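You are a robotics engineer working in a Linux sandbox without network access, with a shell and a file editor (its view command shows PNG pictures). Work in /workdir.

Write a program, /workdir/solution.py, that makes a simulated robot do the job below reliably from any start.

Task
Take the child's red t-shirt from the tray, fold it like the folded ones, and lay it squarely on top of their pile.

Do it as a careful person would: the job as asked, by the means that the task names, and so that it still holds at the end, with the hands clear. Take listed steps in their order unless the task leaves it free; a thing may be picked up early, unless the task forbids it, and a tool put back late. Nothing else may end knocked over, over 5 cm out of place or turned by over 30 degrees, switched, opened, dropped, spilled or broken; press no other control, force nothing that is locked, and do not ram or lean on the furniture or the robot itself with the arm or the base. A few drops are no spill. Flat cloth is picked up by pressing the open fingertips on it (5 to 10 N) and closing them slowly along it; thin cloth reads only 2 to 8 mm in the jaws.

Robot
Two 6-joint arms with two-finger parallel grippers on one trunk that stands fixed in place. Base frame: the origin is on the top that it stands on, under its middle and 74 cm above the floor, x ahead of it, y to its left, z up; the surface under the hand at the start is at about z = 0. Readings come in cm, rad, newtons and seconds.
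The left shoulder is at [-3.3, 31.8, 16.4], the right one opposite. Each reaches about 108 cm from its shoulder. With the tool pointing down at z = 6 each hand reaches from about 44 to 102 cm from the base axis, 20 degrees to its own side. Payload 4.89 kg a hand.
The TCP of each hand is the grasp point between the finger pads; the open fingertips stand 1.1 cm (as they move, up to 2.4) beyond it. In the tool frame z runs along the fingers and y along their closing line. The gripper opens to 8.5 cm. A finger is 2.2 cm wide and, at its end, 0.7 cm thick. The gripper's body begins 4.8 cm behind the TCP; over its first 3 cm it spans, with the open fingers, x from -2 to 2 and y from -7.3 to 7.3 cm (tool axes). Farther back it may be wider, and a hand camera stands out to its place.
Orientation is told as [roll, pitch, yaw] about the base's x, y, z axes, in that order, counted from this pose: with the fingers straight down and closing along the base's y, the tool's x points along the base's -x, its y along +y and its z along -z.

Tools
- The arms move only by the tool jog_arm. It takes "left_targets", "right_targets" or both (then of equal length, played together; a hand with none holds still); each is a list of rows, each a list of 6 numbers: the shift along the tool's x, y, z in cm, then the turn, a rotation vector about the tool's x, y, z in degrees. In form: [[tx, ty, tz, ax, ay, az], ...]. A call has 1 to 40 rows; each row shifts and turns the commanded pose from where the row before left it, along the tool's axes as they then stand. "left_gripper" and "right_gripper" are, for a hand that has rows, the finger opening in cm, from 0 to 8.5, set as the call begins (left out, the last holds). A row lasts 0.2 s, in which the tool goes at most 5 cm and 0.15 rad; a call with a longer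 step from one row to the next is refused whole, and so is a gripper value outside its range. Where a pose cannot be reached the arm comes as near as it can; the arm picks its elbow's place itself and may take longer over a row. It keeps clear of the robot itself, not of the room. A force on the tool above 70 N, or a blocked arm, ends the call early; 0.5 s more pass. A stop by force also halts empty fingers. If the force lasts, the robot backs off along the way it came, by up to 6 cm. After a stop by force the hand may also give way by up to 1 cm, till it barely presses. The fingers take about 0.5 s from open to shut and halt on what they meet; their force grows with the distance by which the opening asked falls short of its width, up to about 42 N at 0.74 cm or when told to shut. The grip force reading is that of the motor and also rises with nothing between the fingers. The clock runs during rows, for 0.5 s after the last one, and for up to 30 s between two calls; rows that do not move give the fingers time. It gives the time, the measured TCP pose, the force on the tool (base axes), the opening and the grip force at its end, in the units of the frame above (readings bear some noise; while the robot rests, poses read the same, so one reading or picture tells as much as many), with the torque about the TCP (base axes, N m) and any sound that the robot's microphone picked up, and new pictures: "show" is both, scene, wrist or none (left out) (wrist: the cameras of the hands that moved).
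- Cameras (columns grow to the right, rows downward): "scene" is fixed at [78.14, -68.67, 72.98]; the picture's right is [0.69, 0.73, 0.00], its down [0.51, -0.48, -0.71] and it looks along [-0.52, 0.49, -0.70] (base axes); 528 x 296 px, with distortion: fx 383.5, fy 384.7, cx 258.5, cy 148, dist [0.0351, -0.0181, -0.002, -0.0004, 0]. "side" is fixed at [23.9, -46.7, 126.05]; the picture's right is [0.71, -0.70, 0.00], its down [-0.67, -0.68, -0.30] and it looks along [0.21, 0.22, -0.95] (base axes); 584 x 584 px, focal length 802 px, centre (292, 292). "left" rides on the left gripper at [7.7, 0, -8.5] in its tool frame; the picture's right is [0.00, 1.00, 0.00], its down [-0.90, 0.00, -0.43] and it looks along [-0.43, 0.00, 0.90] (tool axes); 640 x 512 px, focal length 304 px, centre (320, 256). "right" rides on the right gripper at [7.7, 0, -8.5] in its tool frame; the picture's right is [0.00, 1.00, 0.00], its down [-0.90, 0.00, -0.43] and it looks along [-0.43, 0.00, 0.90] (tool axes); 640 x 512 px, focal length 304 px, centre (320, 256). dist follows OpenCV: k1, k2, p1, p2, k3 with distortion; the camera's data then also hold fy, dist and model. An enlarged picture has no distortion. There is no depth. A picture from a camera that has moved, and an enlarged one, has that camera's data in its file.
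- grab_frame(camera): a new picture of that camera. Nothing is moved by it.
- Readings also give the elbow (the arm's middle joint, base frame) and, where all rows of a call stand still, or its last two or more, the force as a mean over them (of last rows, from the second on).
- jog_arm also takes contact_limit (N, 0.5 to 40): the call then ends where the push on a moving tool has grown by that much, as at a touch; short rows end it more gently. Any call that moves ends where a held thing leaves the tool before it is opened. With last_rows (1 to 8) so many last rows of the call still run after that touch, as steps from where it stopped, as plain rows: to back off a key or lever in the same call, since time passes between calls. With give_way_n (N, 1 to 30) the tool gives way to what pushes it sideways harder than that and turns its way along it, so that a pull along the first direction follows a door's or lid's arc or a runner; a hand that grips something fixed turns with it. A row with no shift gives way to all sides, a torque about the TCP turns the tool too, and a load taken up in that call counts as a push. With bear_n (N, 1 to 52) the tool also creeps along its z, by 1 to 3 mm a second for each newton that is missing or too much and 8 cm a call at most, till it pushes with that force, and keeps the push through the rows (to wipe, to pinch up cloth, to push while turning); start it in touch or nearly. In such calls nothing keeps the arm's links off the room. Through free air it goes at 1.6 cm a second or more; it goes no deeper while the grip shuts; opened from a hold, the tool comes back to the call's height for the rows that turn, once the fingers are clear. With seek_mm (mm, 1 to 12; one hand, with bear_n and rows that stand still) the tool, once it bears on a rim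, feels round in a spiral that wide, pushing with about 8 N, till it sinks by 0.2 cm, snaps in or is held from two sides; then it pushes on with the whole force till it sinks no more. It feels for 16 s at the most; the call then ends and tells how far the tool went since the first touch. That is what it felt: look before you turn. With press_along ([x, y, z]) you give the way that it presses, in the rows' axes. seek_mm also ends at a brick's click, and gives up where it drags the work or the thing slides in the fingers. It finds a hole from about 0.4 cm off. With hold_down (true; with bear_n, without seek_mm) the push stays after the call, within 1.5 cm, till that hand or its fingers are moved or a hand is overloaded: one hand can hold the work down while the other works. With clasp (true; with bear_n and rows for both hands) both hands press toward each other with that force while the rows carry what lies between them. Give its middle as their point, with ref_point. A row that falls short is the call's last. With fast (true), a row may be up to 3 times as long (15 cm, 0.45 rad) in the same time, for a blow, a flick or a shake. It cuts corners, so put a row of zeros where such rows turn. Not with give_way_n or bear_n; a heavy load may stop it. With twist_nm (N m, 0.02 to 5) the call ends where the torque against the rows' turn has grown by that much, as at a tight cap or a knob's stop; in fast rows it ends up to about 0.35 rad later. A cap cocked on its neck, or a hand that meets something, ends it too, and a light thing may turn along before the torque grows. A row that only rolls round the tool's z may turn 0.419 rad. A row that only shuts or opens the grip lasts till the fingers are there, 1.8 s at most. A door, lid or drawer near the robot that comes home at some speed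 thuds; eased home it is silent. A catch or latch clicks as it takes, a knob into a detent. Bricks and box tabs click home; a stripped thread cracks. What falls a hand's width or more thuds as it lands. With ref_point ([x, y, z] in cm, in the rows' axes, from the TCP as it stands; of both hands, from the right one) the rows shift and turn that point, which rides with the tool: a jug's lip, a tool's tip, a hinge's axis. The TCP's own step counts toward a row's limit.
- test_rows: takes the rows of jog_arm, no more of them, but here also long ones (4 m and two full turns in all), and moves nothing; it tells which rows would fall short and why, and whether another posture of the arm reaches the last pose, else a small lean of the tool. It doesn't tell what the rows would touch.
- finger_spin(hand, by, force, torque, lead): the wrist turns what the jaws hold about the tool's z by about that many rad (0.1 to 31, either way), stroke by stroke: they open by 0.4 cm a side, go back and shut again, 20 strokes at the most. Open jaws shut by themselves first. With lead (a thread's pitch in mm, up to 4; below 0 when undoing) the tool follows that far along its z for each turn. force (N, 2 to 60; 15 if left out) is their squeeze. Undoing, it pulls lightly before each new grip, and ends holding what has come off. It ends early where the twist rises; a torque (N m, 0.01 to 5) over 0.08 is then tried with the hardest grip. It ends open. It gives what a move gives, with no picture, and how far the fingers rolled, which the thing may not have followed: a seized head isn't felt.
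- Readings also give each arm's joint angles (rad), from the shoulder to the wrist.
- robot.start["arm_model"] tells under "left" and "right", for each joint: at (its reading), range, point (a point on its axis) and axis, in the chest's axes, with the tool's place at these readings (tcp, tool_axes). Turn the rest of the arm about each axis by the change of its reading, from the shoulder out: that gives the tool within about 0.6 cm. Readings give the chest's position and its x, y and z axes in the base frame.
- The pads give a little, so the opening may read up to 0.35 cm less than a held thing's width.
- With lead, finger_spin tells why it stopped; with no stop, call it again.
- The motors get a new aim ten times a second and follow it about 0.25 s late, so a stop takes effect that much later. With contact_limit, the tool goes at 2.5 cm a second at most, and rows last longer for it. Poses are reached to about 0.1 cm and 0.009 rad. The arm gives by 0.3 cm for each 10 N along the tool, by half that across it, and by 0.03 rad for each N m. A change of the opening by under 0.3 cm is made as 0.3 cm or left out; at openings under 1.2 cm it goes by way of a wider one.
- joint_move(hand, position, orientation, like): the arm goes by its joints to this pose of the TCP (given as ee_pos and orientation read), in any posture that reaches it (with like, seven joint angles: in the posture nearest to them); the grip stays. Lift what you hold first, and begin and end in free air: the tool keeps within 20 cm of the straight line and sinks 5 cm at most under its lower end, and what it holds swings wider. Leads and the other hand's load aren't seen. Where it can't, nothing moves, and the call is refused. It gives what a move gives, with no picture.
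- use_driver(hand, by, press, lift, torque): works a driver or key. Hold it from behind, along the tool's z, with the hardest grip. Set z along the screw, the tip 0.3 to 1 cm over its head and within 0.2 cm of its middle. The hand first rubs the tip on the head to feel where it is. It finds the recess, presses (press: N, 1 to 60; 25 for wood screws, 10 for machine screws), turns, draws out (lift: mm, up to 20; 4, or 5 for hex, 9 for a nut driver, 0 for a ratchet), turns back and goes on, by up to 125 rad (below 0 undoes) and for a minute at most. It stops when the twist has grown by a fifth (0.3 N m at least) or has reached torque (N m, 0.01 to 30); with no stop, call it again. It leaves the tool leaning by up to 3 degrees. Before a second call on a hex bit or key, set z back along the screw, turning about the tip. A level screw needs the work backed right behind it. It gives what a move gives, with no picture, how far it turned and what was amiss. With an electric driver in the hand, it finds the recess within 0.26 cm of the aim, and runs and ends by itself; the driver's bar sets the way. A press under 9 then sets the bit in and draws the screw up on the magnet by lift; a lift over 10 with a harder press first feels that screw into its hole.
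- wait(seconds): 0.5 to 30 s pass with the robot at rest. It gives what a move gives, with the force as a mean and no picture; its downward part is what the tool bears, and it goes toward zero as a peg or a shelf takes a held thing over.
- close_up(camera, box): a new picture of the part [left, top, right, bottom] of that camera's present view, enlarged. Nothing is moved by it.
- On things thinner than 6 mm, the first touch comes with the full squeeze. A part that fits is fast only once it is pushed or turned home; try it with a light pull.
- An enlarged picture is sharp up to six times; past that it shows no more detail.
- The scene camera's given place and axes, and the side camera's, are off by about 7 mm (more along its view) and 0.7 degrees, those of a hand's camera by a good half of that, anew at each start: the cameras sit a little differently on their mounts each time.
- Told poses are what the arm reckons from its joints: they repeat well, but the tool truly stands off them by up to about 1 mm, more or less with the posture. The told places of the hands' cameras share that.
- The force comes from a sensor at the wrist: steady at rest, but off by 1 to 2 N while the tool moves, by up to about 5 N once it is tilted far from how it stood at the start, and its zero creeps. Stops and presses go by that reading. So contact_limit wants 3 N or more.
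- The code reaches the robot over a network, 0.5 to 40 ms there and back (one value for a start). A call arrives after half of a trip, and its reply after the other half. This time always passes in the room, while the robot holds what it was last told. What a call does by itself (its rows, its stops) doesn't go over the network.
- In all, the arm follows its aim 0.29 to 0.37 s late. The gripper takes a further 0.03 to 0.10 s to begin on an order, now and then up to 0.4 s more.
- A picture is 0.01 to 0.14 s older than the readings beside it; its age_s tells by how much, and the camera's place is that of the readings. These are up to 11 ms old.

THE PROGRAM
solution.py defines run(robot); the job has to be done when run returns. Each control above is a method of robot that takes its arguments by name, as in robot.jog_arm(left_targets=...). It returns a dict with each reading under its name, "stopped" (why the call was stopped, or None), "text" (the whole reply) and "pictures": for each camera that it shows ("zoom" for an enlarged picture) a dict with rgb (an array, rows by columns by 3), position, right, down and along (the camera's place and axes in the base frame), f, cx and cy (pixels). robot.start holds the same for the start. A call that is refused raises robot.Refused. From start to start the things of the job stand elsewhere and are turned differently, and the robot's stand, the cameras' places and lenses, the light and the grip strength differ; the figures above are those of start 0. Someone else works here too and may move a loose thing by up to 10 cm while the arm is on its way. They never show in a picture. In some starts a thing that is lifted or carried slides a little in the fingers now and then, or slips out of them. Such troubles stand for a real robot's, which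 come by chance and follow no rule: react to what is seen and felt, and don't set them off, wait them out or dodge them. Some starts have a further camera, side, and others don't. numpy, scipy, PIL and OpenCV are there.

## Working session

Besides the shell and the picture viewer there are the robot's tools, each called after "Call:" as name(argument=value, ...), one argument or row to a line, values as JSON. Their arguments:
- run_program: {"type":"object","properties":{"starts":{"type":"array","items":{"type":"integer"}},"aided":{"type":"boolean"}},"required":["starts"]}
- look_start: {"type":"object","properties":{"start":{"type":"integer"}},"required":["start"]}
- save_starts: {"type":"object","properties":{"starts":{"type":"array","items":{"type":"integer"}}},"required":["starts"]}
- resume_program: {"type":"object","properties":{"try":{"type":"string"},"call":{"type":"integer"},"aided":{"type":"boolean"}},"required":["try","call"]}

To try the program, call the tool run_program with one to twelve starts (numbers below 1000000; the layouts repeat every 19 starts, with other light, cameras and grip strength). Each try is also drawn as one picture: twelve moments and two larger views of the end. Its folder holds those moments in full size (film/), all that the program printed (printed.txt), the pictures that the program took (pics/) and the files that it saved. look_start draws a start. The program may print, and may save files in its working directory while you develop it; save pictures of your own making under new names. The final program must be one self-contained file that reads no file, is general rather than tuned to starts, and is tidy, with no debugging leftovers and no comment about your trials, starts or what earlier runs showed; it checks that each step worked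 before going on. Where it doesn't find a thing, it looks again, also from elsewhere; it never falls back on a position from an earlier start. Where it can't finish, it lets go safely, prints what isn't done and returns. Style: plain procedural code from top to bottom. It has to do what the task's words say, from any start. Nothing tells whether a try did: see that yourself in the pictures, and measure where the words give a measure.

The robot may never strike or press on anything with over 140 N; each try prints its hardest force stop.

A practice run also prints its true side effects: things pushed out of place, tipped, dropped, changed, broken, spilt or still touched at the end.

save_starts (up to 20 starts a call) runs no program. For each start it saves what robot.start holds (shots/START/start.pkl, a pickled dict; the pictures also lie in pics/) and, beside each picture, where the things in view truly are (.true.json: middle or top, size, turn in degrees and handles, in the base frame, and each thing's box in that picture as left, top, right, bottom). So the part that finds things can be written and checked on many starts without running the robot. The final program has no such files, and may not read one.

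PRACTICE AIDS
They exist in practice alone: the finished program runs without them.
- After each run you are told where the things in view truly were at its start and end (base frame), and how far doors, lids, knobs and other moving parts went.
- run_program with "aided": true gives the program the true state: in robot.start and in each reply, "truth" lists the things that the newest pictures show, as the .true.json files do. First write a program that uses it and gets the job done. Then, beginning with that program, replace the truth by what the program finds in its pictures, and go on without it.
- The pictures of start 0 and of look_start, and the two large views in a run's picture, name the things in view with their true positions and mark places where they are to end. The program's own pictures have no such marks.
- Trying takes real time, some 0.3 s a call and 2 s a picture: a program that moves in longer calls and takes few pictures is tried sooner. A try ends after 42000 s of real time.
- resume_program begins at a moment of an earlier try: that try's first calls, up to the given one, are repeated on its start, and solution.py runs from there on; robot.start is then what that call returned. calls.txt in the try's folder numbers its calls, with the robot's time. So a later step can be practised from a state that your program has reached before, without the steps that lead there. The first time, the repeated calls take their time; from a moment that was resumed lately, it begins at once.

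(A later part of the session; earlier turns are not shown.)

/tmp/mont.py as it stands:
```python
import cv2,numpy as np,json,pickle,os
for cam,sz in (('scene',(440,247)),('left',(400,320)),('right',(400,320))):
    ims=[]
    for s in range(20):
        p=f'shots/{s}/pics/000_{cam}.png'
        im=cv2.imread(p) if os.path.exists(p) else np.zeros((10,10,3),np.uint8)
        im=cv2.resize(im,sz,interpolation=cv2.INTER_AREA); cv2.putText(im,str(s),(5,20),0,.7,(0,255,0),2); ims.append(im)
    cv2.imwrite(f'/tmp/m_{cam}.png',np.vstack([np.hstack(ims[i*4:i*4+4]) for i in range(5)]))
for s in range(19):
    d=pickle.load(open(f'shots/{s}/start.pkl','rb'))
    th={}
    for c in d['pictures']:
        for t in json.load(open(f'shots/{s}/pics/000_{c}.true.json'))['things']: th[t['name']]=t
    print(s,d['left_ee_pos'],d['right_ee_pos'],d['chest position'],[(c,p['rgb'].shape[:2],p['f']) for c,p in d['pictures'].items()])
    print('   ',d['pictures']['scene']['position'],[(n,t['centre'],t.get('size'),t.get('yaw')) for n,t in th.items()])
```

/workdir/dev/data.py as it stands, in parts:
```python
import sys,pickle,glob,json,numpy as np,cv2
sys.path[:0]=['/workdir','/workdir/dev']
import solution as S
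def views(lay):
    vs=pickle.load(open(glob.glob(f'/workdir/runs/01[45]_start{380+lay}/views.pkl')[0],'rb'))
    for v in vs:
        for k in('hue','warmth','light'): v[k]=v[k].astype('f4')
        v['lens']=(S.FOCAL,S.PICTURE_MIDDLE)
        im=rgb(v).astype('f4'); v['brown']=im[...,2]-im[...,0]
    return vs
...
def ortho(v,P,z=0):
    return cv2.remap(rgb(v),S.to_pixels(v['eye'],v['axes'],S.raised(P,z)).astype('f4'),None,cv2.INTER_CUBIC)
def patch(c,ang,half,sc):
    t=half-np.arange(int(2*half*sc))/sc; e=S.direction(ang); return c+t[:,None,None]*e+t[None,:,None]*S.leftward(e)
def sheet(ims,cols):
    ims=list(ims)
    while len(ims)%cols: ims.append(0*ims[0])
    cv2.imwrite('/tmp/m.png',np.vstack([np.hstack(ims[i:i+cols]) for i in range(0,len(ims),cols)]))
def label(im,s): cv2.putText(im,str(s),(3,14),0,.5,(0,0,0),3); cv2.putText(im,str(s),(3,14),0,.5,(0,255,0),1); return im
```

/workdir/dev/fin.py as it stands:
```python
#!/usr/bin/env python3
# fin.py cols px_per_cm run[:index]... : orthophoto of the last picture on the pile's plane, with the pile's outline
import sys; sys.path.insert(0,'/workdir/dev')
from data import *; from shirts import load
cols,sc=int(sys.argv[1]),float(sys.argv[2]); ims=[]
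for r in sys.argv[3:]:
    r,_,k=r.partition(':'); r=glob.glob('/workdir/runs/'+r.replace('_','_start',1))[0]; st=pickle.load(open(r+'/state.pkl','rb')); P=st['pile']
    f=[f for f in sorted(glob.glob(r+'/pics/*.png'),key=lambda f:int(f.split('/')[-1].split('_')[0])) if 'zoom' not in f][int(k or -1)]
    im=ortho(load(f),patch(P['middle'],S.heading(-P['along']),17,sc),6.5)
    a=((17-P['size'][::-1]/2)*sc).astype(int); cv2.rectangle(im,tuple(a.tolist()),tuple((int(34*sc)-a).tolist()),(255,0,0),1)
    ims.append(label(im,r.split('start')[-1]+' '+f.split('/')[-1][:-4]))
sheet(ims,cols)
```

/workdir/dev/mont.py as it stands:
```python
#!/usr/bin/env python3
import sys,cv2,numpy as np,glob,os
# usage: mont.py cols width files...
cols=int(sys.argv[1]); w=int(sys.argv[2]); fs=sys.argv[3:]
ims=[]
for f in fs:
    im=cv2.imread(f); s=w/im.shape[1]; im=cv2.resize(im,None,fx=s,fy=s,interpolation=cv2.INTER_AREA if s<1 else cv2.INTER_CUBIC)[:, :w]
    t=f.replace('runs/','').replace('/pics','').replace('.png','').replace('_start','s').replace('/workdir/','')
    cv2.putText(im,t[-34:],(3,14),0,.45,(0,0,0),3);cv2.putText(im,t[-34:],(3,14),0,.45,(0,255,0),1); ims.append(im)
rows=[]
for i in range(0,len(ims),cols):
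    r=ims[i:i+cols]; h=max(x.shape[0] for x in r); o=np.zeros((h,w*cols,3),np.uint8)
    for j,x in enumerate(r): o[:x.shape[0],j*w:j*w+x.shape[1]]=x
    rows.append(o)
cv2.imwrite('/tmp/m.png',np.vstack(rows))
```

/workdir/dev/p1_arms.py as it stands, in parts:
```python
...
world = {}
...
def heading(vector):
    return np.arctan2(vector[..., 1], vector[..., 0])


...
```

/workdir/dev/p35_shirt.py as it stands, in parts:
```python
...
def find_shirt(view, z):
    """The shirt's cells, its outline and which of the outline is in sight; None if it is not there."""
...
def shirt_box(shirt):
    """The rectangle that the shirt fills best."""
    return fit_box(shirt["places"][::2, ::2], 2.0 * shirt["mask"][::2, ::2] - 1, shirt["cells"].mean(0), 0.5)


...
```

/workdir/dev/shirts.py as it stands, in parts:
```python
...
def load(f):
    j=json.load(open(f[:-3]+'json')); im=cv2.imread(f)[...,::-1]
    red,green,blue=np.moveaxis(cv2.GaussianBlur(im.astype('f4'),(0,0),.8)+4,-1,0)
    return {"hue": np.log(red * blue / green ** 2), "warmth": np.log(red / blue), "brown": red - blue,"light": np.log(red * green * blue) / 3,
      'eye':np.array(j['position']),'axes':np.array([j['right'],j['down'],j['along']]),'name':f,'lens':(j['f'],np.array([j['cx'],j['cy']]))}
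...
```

```bash
cd /workdir; export OMP_NUM_THREADS=1; python dev/fin.py 3 15 021_503 021_497 021_505 021_499 021_502 021_508; for s in 503 497 505 499 502 508; do echo == $s; grep -v "option\|folding\|apart\|hover\|neck\| fold \[" runs/021_start$s/log.txt | cut -c7- | cut -c1-170; done
```

```text
== 503
  18    calibrate left [-0.3 -0.3] 0.95
  35    calibrate right [ 0.2 -0.2] 0.75
  48    pile (array([51.6, 35.1]), array([22.3 , 18.15]), np.float64(4.0))
  98 pass sleeves 1 [[43.6, -29.8], [57.2, -44.8]] sleeves 1 [44. 14.] 75
 287    pinch [('left', 0.4, [43.6, -29.8, 3.1], 0), ('right', 0.35, [57.3, -44.8, 3.0], 0)]
 631 pass hem 1 [[49.3, -12.8], [22.9, -4.0]] hem -1 [22. 10.] 160
 701    pinch [('left', 0.32, [23.0, -4.0, 2.6], 0), ('right', 0.35, [49.3, -12.8, 2.6], 0)]
 874    flat? [44.1 33. ] [2.9 4. ] [-1.6 -1.2] 0.9 1425.1875
 939    pinch [('left', 0.4, [44.6, -16.7, 2.8], 0)]
1031    sides 1 sleeve 9.8 -14.0/8.2 -19.9/8.2 -20.4/8.3 -16.3/8.5 -16.3/9.1 -16.2/12.4 -16.4/13.7 v 0.1 44.0
1081    pinch [('left', 0.29, [20.3, -3.5, 2.6], 0)]
1148    sides 1 hem 9.3 -14.5/8.2 -20.1/8.3 -20.4/8.6 -16.3/9.1 -16.2/9.1 -16.1/8.5 -16.2/8.1 v 0.2 44.5
1190    pinch [('left', 0.45, [54.6, 17.6, 2.8], 1)]
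1259    sides -1 sleeve 10.2 -8.7/8.3 -9.1/8.3 -9.5/8.4 -10.2/9.1 -12.8/9.1 -15.7/8.6 -12.7/8.1 v 0.2 44.5
1333    pinch [('left', 0.29, [30.0, 22.0, 2.7], 0)]
1394    sides -1 hem 9.5 -8.8/8.2 -9.1/8.4 -9.4/8.6 -9.6/9.1 -9.5/9.0 -9.3/8.5 -9.1/8.0 v 0.4 45.0
1395    collar 7.0 9.2
1518    pinch [('left', 0.51, [61.2, 4.2, 2.8], 0), ('right', 0.48, [56.6, -9.1, 2.8], 0)]
1669    box [21.5 18. ] -7.9/8.5 -8.4/8.7 -9.0/8.9 -9.2/9.0 -9.4/9.1 -9.5/9.3 -9.5/9.5 v -11.9 11.0
1672    pile (array([51.7, 35. ]), array([22.3 , 18.15]), np.float64(4.0))
1676 carry ['left'] 0.0 23.0
1811    pinch [('left', 0.72, [36.2, 5.3, 3.0], 0)]
2008    box [21.  17.5] -7.2/8.3 -7.9/8.9 -8.0/8.8 -8.3/8.5 -8.4/8.6 -8.8/8.7 -8.9/8.6 v -11.3 10.6
2008    result -6.6/8.9 -7.4/9.2 -7.6/9.2 -8.1/8.8 -8.3/8.8 -8.8/8.8 -8.9/8.6 v -12.0 10.1
== 497
  15    calibrate left [0.3 0.1] 0.91
  32    calibrate right [-0.3  0.2] 0.8
  59    pile (array([-13.7,  50.5]), array([22.3, 18.4]), np.float64(54.0))
 101 pass sleeves 1 [[31.3, 2.4], [49.9, -4.4]] relay -1 [-34.  16.] -105
 307    pinch [('left', 0.44, [31.4, 2.4, 3.0], 0), ('right', 0.41, [49.9, -4.4, 3.0], 0)]
 762 pass sleeves 1 [[-54.9, 21.3], [-13.7, 9.4]] sleeves -1 [-42.  26.] 125
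 881    pinch [('left', 0.41, [-13.8, 9.3, 2.5], 1), ('right', 0.33, [-54.9, 21.4, 2.4], 0)]
1131 pass hem 1 [[-18.0, 13.2], [-42.0, -0.9]] hem 1 [-22.   4.] -45
1221    pinch [('left', 0.33, [-18.0, 13.2, 2.6], 1), ('right', 0.37, [-42.0, -0.8, 2.6], 0)]
1425    flat? [42.  32.5] [4.4 3.8] [-1.  -1.8] 0.7 1332.6875
1568    pinch [('left', 0.59, [-28.0, 35.8, 2.8], 0)]
1657    sides 1 sleeve 9.9 -12.8/10.4 -19.9/10.6 -17.2/10.4 -15.9/10.7 -15.9/12.9 -15.8/15.7 -15.2/16.7 v 0.2 41.8
1694    pinch [('left', 0.33, [-12.2, 16.3, 2.6], 0)]
1750    sides 1 hem 9.4 -14.0/10.5 -20.0/10.5 -16.1/10.4 -16.0/10.6 -15.8/9.7 -15.4/8.0 -14.9/7.1 v 0.2 43.1
1807    pinch [('left', 0.37, [-53.7, 9.5, 2.8], 0)]
1892    sides -1 sleeve 9.3 -9.2/10.7 -9.0/10.5 -8.5/10.1 -8.5/10.5 -12.1/9.8 -14.6/8.2 -10.3/7.4 v -0.1 43.0
1918    pinch [('left', 0.33, [-31.6, -3.1, 2.6], 0)]
1982    sides -1 hem 9.8 -9.4/10.4 -9.0/10.5 -8.6/10.2 -8.4/10.4 -8.3/9.6 -8.8/8.1 -8.8/7.2 v -0.2 43.1
1983    collar 8.5 25.4
2056    pinch [('left', 0.3, [-42.4, 35.6, 2.8], 1), ('right', 0.41, [-54.0, 22.5, 2.9], 15)]
2154    box [21.5 19. ] -9.2/9.4 -9.2/9.2 -9.3/9.5 -9.2/9.4 -9.0/9.1 -9.5/9.1 -9.6/9.0 v -11.9 10.9
2157    pile (array([-13.7,  50.4]), array([22.55, 18.4 ]), np.float64(54.0))
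2159 carry ['left'] 11.7 22.8
2227    pinch [('left', 0.7, [-30.4, 13.9, 2.8], 0)]
2414    box [21.  16.5] -7.2/6.3 -7.8/7.1 -8.2/8.1 -8.2/8.5 -9.0/8.5 -9.3/8.5 -9.3/8.3 v -10.8 10.7
2414    result -7.2/6.4 -7.7/7.3 -8.0/8.3 -8.0/8.8 -8.7/8.7 -9.0/8.9 -9.0/8.6 v -12.7 9.0
== 505
  19    calibrate left [0.1 0.6] 0.8
  35    calibrate right [0.1 0.1] 0.82
  64    pile (array([-22.4,  50.9]), array([22.3, 18.4]), np.float64(30.0))
 105 pass sleeves 1 [[22.3, 4.5], [40.6, -3.3]] relay -1 [-36.  14.] -105
 437    pinch [('left', 0.43, [22.3, 4.5, 3.0], 0), ('right', 0.5, [40.6, -3.3, 3.1], 0)]
 822 pass sleeves 1 [[-56.8, 19.2], [-16.3, 6.7]] sleeves -1 [-52.  28.] 145
1034    pinch [('left', 0.61, [-16.2, 6.8, 2.7], 0), ('right', 0.4, [-56.8, 19.2, 2.6], 0)]
1257 pass hem 1 [[-25.0, 21.2], [-43.4, 0.9]] hem 1 [-24.   2.] -40
1383    pinch [('left', 0.4, [-25.1, 21.0, 2.6], 1), ('right', 0.32, [-43.3, 1.0, 2.6], 1)]
1567    flat? [42.3 33. ] [3.6 4.7] [-2.8 -1.5] 0.8 1338.125
1637    pinch [('left', 0.29, [-34.5, 35.1, 2.8], 0)]
1718    sides 1 sleeve 9.9 -14.8/8.8 -20.9/9.0 -18.9/8.9 -16.2/9.3 -16.2/12.0 -16.2/14.8 -15.4/15.5 v 0.1 41.9
1761    pinch [('left', 0.25, [-16.7, 15.0, 2.6], 0)]
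1826    sides 1 hem 9.4 -15.2/8.8 -21.1/8.8 -16.5/9.0 -16.2/9.3 -16.1/9.2 -16.0/8.8 -15.1/9.0 v 0.2 42.5
1880    pinch [('left', 0.4, [-57.2, 5.1, 2.8], 0)]
1941    sides -1 sleeve 10.1 -9.8/8.8 -10.3/8.9 -10.2/8.8 -10.5/9.2 -11.6/9.1 -12.7/8.9 -13.2/9.1 v 0.2 42.3
1984    pinch [('left', 0.4, [-31.7, -5.7, 2.8], 15)]
2032    sides -1 hem 9.5 -9.6/8.7 -10.1/8.9 -10.3/9.0 -10.3/9.2 -9.0/9.1 -7.9/8.5 -7.1/8.9 v 0.2 43.1
2033    collar 7.7 32.5
2127    pinch [('left', 0.36, [-47.0, 31.2, 2.8], 0), ('right', 0.4, [-57.1, 19.0, 2.9], 15)]
2237    box [21.5 18.5] -9.3/8.8 -9.0/9.1 -9.0/9.3 -9.4/9.7 -9.2/10.0 -9.3/10.4 -8.8/10.0 v -11.4 11.3
2240    pile (array([-22.5,  50.5]), array([22.3 , 18.15]), np.float64(31.0))
2241 carry ['left'] 9.2 22.6
2334    pinch [('left', 0.86, [-34.1, 10.4, 3.0], 1)]
2529    box [19. 19.] -9.7/4.0 -9.9/8.7 -9.0/11.6 -9.4/11.7 -9.5/9.5 -9.0/5.1 -7.2/1.1 v -10.8 11.1
2529    result -8.1/9.8 -13.2/11.1 -11.8/10.7 -8.8/9.6 -7.5/7.6 -5.8/5.7 -4.3/3.8 v -13.9 7.4
== 499
  18    calibrate left [-0.4  0.5] 0.97
  35    calibrate right [-0.4 -0.2] 0.94
  49    pile (array([20.9, 15.6]), array([22.3 , 18.65]), np.float64(67.0))
  64 pass sleeves 1 [[57.2, -25.9], [76.2, -30.9]] sleeves 1 [ 50. -22.] -45
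 285    pinch [('left', 0.43, [57.2, -25.9, 3.1], 0), ('right', 0.36, [76.9, -31.1, 3.2], 15)]
 695 pass hem 1 [[24.1, -14.1], [43.7, 3.7]] hem -1 [  8. -14.] 155
 826    pinch [('left', 0.43, [43.6, 3.6, 2.6], 0), ('right', 0.32, [24.2, -14.1, 2.6], 0)]
1070    flat? [43.4 32. ] [5.1 4.9] [-2.3 -2.4] 0.7 1388.5625
1131    pinch [('right', 0.32, [23.9, -43.0, 3.0], 30)]
1204    sides 1 sleeve 10.0 -15.3/8.8 -20.5/8.9 -19.9/8.7 -16.0/8.9 -16.0/9.2 -15.7/12.1 -15.1/13.3 v 0.3 42.8
1255    pinch [('left', 0.29, [4.7, -25.1, 2.7], 0)]
1359    sides 1 hem 9.5 -15.6/9.2 -20.6/9.3 -19.2/9.4 -15.9/9.8 -16.0/9.8 -15.6/9.3 -15.2/8.2 v 0.2 43.8
1422    pinch [('left', 0.32, [41.9, -9.4, 2.8], 0)]
1511    sides -1 sleeve 10.1 -8.5/9.2 -9.1/9.3 -9.4/9.4 -10.2/9.7 -12.8/9.7 -15.7/9.4 -15.8/8.3 v 0.3 43.9
1564    pinch [('left', 0.4, [16.5, -1.9, 2.6], 0)]
1632    sides -1 hem 9.5 -8.5/9.3 -9.1/9.5 -9.3/9.6 -10.1/9.7 -10.3/9.6 -9.5/9.3 -9.0/8.1 v 0.2 44.3
1633    collar 7.4 23.6
1745    pinch [('left', 0.43, [45.6, -23.8, 2.8], 0), ('right', 0.4, [38.7, -36.8, 2.8], 0)]
1897    box [22.5 19. ] -8.8/7.8 -9.0/8.6 -9.4/9.1 -9.5/9.5 -9.3/10.2 -9.5/10.4 -9.5/10.3 v -12.2 11.3
1900    pile (array([20.9, 15.5]), array([22.55, 18.4 ]), np.float64(67.0))
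1904 carry ['left'] 0.0 23.4
2024    pinch [('left', 0.68, [21.1, -19.4, 3.1], 0)]
2228    box [20. 17.] -8.4/7.5 -8.4/8.2 -8.7/8.7 -8.8/9.0 -8.7/8.9 -8.3/8.7 -8.1/8.6 v -10.7 10.3
2228    result -7.7/8.1 -7.8/8.9 -8.1/9.3 -8.2/9.6 -8.0/9.5 -7.7/9.3 -7.5/9.2 v -11.7 9.3
== 502
  17    calibrate left [-0.1  0.4] 0.97
  35    calibrate right [-0.3  0.6] 0.94
  48    pile (array([17.6, 15.2]), array([22.3, 18.4]), np.float64(67.0))
  90 pass sleeves 1 [[59.0, -24.7], [78.1, -31.0]] sleeves 1 [ 50. -20.] -45
 341    pinch [('left', 0.34, [59.1, -24.8, 3.1], 0), ('right', 0.46, [78.7, -31.2, 3.2], 15)]
 809 pass hem 1 [[24.2, -12.3], [44.0, 7.3]] hem -1 [ 24. -22.] -140
 911    pinch [('left', 0.34, [44.0, 7.2, 2.6], 0), ('right', 0.3, [24.3, -12.2, 2.7], 0)]
1089    flat? [43.7 32.5] [4.2 3.8] [-1.2 -1.6] 0.7 1403.8125
1156    pinch [('right', 0.53, [57.2, -15.3, 2.8], 0)]
1215    sides 1 sleeve 9.9 -14.7/10.2 -19.8/10.4 -19.6/10.2 -15.9/10.6 -15.7/12.8 -15.6/15.1 -15.2/16.0 v -0.3 43.6
1251    pinch [('right', 0.27, [34.9, -32.2, 2.7], 0)]
1341    sides 1 hem 9.4 -15.0/10.0 -20.1/10.4 -19.7/10.5 -15.7/10.5 -15.6/9.6 -15.5/8.7 -15.1/8.1 v -0.1 44.2
1474    pinch [('right', 0.46, [34.2, 10.7, 2.8], 0)]
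1566    sides -1 sleeve 9.4 -8.2/10.1 -8.7/10.4 -9.0/10.5 -9.2/10.6 -11.5/9.7 -14.2/8.7 -12.6/8.0 v 0.1 43.7
1611    pinch [('right', 0.27, [18.0, -10.5, 2.6], 1)]
1674    sides -1 hem 9.6 -8.2/10.1 -8.9/10.5 -9.0/10.7 -9.6/10.7 -9.4/9.6 -8.8/8.4 -8.5/7.4 v -0.1 44.3
1675    collar 7.7 25.1
1863    pinch [('left', 0.27, [48.7, 8.1, 2.8], 0), ('right', 0.72, [58.6, -3.6, 2.9], 0)]
1976    box [21.5 19. ] -8.5/8.7 -9.0/8.6 -9.1/9.3 -10.0/9.5 -10.3/9.9 -9.5/10.1 -9.6/9.5 v -11.7 11.2
1980    pile (array([17.8, 15.2]), array([22.3 , 18.15]), np.float64(69.0))
1983 carry ['right'] 0.0 22.9
2081    pinch [('right', 0.76, [36.0, -13.4, 2.9], 0)]
2255    box [19.5 18. ] -8.6/8.6 -9.4/8.8 -9.4/8.9 -9.3/9.2 -9.0/9.0 -7.8/8.7 -4.6/8.0 v -11.0 10.7
2255    result -8.1/8.0 -9.8/8.4 -9.7/9.0 -9.2/9.5 -8.6/9.6 -7.8/9.6 -5.4/8.6 v -12.9 8.4
== 508
  19    calibrate left [ 0.4 -0.7] 0.85
  36    calibrate right [-0.8 -0.2] 0.83
  64    pile (array([-20. ,  49.3]), array([22.05, 17.9 ]), np.float64(60.0))
 113 pass sleeves 1 [[18.7, -0.2], [38.3, 1.3]] relay -1 [-28.  16.] -100
 467    pinch [('left', 0.4, [38.3, 1.2, 3.0], 0), ('right', 0.43, [18.7, -0.3, 3.1], 0)]
1138 pass sleeves 1 [[-6.5, 13.6], [-48.1, 20.0]] sleeves 1 [-22.   0.] -35
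1240    pinch [('left', 0.33, [-6.5, 13.6, 2.4], 0), ('right', 0.43, [-48.2, 19.9, 2.8], 0)]
1483 pass hem 1 [[-51.4, 6.6], [-34.8, 27.6]] hem -1 [-54.  22.] 150
1594    pinch [('left', 0.33, [-34.9, 27.5, 2.6], 0), ('right', 0.36, [-51.4, 6.7, 2.7], 0)]
1741    flat? [43.4 32. ] [2.6 3.4] [-2.4 -1.3] 0.6 1342.8125
1811    pinch [('left', 0.4, [-36.1, -8.3, 2.8], 15)]
1894    sides 1 sleeve 9.6 -14.1/8.3 -19.1/8.3 -17.6/8.1 -15.7/8.8 -15.9/12.4 -16.1/14.5 -15.6/15.2 v 0.3 42.8
1935    pinch [('left', 0.23, [-58.2, 8.0, 2.6], 0)]
1988    sides 1 hem 9.1 -14.3/8.5 -19.3/8.3 -18.2/8.1 -15.7/8.4 -15.9/8.4 -16.0/7.0 -15.7/6.9 v 0.1 43.1
2035    pinch [('left', 0.36, [-22.9, 23.3, 2.7], 0)]
2109    sides -1 sleeve 10.0 -8.6/8.3 -9.1/8.3 -9.3/8.1 -10.0/8.4 -11.1/8.3 -14.2/7.1 -15.4/6.9 v 0.4 42.5
2153    pinch [('left', 0.26, [-44.6, 31.0, 2.6], 0)]
2198    sides -1 hem 10.1 -8.7/8.3 -9.1/8.3 -9.3/8.2 -10.0/8.5 -10.1/8.2 -10.1/7.0 -9.8/6.4 v 0.5 43.1
2199    collar 7.0 38.8
2283    pinch [('left', 0.43, [-17.6, 8.5, 2.8], 0), ('right', 0.36, [-25.0, -4.0, 3.0], 15)]
2373    box [22.5 18. ] -7.1/7.9 -7.3/8.6 -9.0/8.7 -10.4/8.9 -9.1/9.2 -9.4/9.1 -9.5/9.1 v -12.4 11.4
2376    pile (array([-20.2,  49.2]), array([22.05, 17.9 ]), np.float64(61.0))
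2377 carry ['left'] 1.4 23.8
2437    pinch [('left', 0.43, [-41.3, 14.8, 2.9], 0)]
2588    box [20.  16.5] -7.1/6.5 -7.8/8.7 -8.6/8.5 -8.6/8.1 -8.5/8.4 -8.5/8.6 -8.5/4.3 v -10.4 11.2
2588    result -6.4/7.2 -7.1/9.4 -7.9/9.2 -7.9/8.8 -7.9/9.0 -7.8/9.3 -7.9/5.0 v -12.8 8.8
```

View /tmp/m.png

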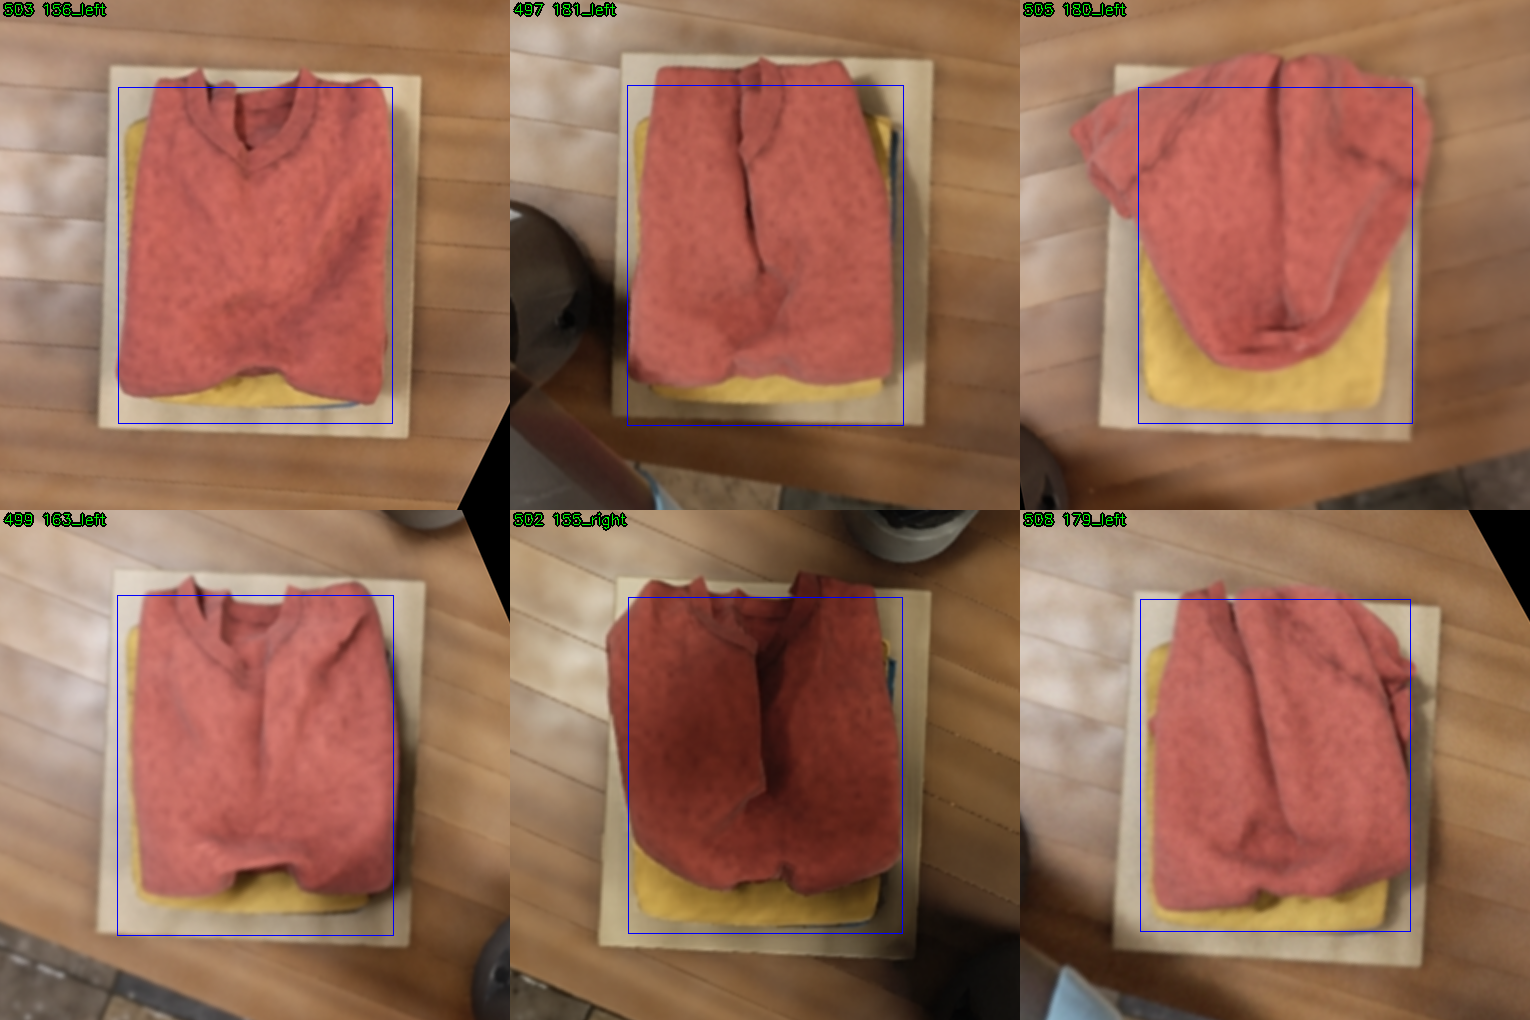

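```bash
cd /workdir; export OMP_NUM_THREADS=1; cat > dev/pre.py <<'EOF'
#!/usr/bin/env python3
# pre.py cols px_per_cm half run:index... : orthophotos (centred on the red patch) of chosen pictures (index in the list of non-zoom pictures)
import sys; sys.path.insert(0,'/workdir/dev')
from data import *; from shirts import load
cols,sc,half=int(sys.argv[1]),float(sys.argv[2]),float(sys.argv[3]); ims=[]
for r in sys.argv[4:]:
    r,_,ks=r.partition(':'); r=glob.glob('/workdir/runs/'+r.replace('_','_start',1))[0]; st=pickle.load(open(r+'/state.pkl','rb')); S.world['table']=st['table']
    fs=[f for f in sorted(glob.glob(r+'/pics/*.png'),key=lambda f:int(f.split('/')[-1].split('_')[0])) if 'zoom' not in f]
    for k in ks.split(','):
        f=fs[int(k)]; v=load(f); S.shown=lambda v,p,z=0:np.ones(p.shape[:-1],bool); s=S.find_shirt(dict(v,hand=0),1.2); b=S.shirt_box(s)
        ims.append(label(ortho(v,patch(b['middle'],S.heading(b['axes'][b['size'].argmax()]),half,sc),1.2),r.split('start')[-1]+' '+f.split('/')[-1][:-4]))
sheet(ims,cols)
EOF
python dev/pre.py 6 8.5 15 021_503:-5 021_497:-5 021_505:-5 021_499:-5 021_502:-5 021_508:-5; cp /tmp/m.png /tmp/m1.png; python dev/mont.py 6 255 $(for s in 503 497 505 499 502 508; do ls runs/021_start$s/pics/*.png | grep -v zoom | sort -V | tail -2 | head -1; done); python -c "
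import cv2,numpy as np; cv2.imwrite('/tmp/m.png',np.vstack([cv2.imread('/tmp/m1.png'),cv2.imread('/tmp/m.png')]))"
```

```text
(no output)
```

View /tmp/m.png

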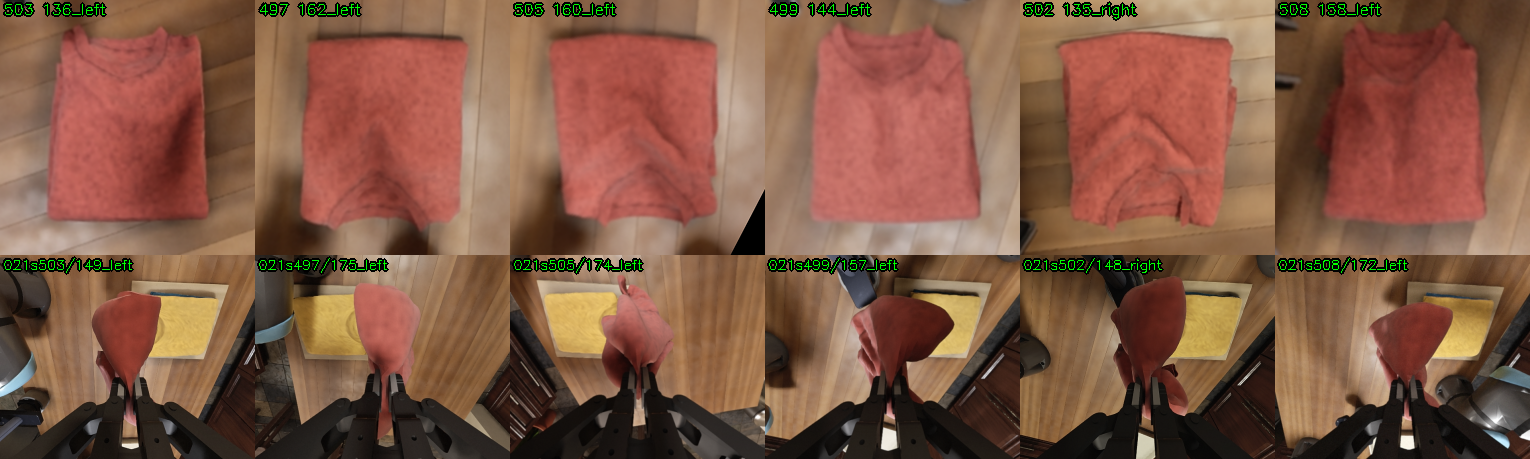

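```bash
cd /workdir; ls -d runs/013* runs/012*; grep -n "def \|drag" runs/013_start237/solution.py | head -40; sed -n '/^def run/,$p' runs/013_start237/solution.py | head -70; grep -n "def drag" -A28 dev/lib1.py
```

```text
runs/012_start123
runs/012_start142
runs/012_start161
runs/012_start180
runs/012_start199
runs/012_start218
runs/013_start237
runs/013_start256
runs/013_start275
runs/013_start294
runs/013_start313
runs/013_start332
3:def run(robot):
def run(robot):
    init(robot); V=(startno()//19)%6; quiet(); say()
    Bt=np.array([54.5,-38.9])+Rot.from_euler('z',-16,degrees=True).apply([44.2-49.9,-29.8+38.3,0])[:2]
    spread2(B=Bt); park(); P=see((38,0)); hempass(P); park(); P=see(); say()
    F,P=sides(P,8.5 if V==3 else 9.0,9.0 if V==3 else 9.4); print(shirt())
    q=F.uv(P); vh=q[(abs(q[:,0])<2)&(q[:,1]>20),1].mean(); v0=q[(abs(q[:,0])<2)&(q[:,1]<20),1].mean()
    c,e=np.array([51.5,35,5]),np.array([np.cos(.052),np.sin(.052),0])
    if V in (1,2):
        R=across(F.d(0,1),60),across(F.d(0,1),-60); s=np.sign(F.eu[1]); Rs=[lean(R[0],-s*F.d(1,0),22),lean(R[1],s*F.d(1,0),22)]
        a=3.; vf=23.3; pk=[F.xy(s*7,a),F.xy(-s*7,a)]; go(left=(pk[0]+[0,8,22],Rs[0]),right=(pk[1]+[0,-8,22],Rs[1]))
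        over(H,pk,[F.xy(s*7,2*vf-a),F.xy(-s*7,2*vf-a)],Rs,hend=2.0,tilt=20,n=9); go(left=(pose('left')[0]+[5,5,12],None),right=(pose('right')[0]+[5,-5,12],None)); park()
    else:
        R=across(F.d(0,1),-60); a,vf=(v0+2.5,23.) if V in (0,5) else (vh-2.3,22.8)
        go(left=(F.xy(0,a,22),R)); over(['left'],[F.xy(0,a)],[F.xy(0,2*vf-a)],[R],hend=2.4,opening=6.5,rise=.42,n=9)
    P=see(z=1); G=rect(P,(1,0) if V in (0,1,2,5) else (-1,0)); widths(G,P,(-19,-15,-11,-7,-3)); print(shirt())
    Rc=lean(down(-90),np.array((0,1,0)),70); go(right=((44,-20,26),Rc))
    if V<3:
        o=(c-e*19)[:2]+[4,0]*np.array([0,0]); slide(G,o+[0,-3],e[:2]); P=see((32,25),z=1); G=rect(P,(1,0)); widths(G,P,(-19,-15,-11,-7,-3))
        go(right=((44,0,22),Rc))
        haul(G,c,e,*[(6,2,9),(8,3,11),(5,1.5,7.5)][V])
    else:
        hang(G,c,e,8.3,3.2,*[(0,6),(20,9),(20,6)][V-3])
```

```bash
cd /workdir; sed -n '/^def haul/,/^def /p' dev/lib1.py | head -30; python dev/mont.py 6 265 $(ls runs/013_start237/pics/*right.png | tail -6) $(ls runs/013_start256/pics/*right.png | tail -6) $(ls runs/013_start275/pics/*right.png | tail -6); ls runs/013_start237/pics | grep png | tr '\n' ' '
```

```text
def haul(G,c,e,op,inset,lift,tl=30,beyond=3):
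    R=across(G.d(0,1),-60); Q=across(e,-60); p=G.xy(0,-inset,.8); end=c+e*(11.3-beyond)
    go(left=(p+20*UP,R)); pinch3(op,left=(p,R)); front=(c-e*12)*[1,1,0]
    go(left=[tipat(p*[1,1,0]+e,R,lift*.7),tipat(front,Q,lift)],step=2); grab('right')
    go(left=[tipat(c+e*2,lean(Q,-e,tl/2),min(lift-5,4.5)),tipat(end,lean(Q,-e,tl),2)],step=2); grab('right'); print('  end',S['r']['left_force'])
    release(['left'],3,2,5); result(c,e)
def hang(G,c,e,op,inset,tl,force=6,beyond=3.5,long=20):
000_left.png 000_right.png 000_scene.png 000_side.png 015_left.png 028_left.png 040_left.png 052_left.png 063_left.png 074_left.png 086_left.png 095_left.png 104_right.png 106_right.png 111_left.png 
```

View /tmp/m.png

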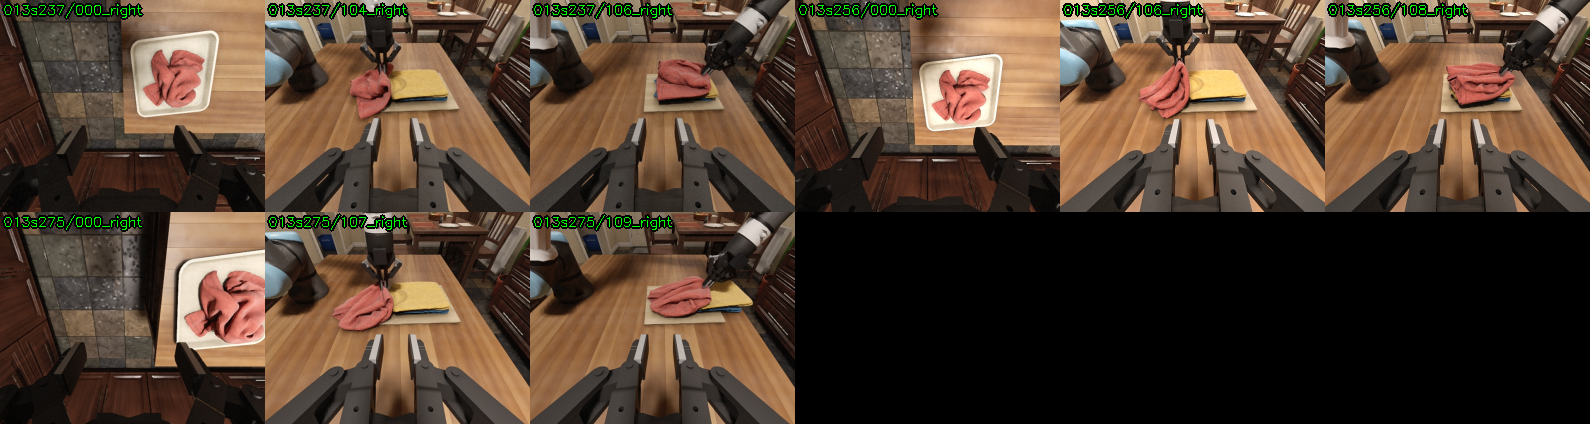

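```bash
cd /workdir; ls runs/021_start505/film runs/021_start497/film runs/021_start508/film runs/021_start502/film| tr '\n' ' '; tail -24 runs/021_start505/calls.txt | cut -c1-150; python dev/mont.py 4 400 $(for s in 505 497 508 502; do ls runs/021_start$s/film/* | tail -2; done)
```

```text
runs/021_start497/film: 00_0s.png 01_20s.png 02_41s.png 03_60s.png 04_96s.png 05_117s.png 06_144s.png 07_203s.png 08_245s.png 09_291s.png 10_346s.png 11_398s.png  runs/021_start502/film: 00_0s.png 01_20s.png 02_31s.png 03_69s.png 04_87s.png 05_99s.png 06_157s.png 07_179s.png 08_212s.png 09_251s.png 10_287s.png 11_320s.png  runs/021_start505/film: 00_0s.png 01_21s.png 02_42s.png 03_55s.png 04_95s.png 05_114s.png 06_171s.png 07_232s.png 08_280s.png 09_313s.png 10_370s.png 11_430s.png  runs/021_start508/film: 00_0s.png 01_21s.png 02_42s.png 03_60s.png 04_105s.png 05_127s.png 06_159s.png 07_220s.png 08_269s.png 09_319s.png 10_375s.png 11_416s.png 128 377.7 s jog_arm
129 378.9 s jog_arm
130 380.4 s jog_arm
131 383.6 s jog_arm
132 383.6 s grab_frame
133 386.8 s jog_arm
134 386.9 s grab_frame
135 391.2 s jog_arm
136 400.2 s jog_arm
137 400.2 s grab_frame
138 401.5 s jog_arm
139 403.6 s jog_arm
140 404.7 s jog_arm
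141 410.3 s jog_arm
142 419.1 s jog_arm
143 421.1 s jog_arm
144 421.2 s grab_frame
145 424.6 s jog_arm
146 425.9 s jog_arm
147 426.8 s jog_arm
148 428.2 s jog_arm
149 430.0 s jog_arm
150 430.1 s grab_frame
151 430.2 s close_up
```

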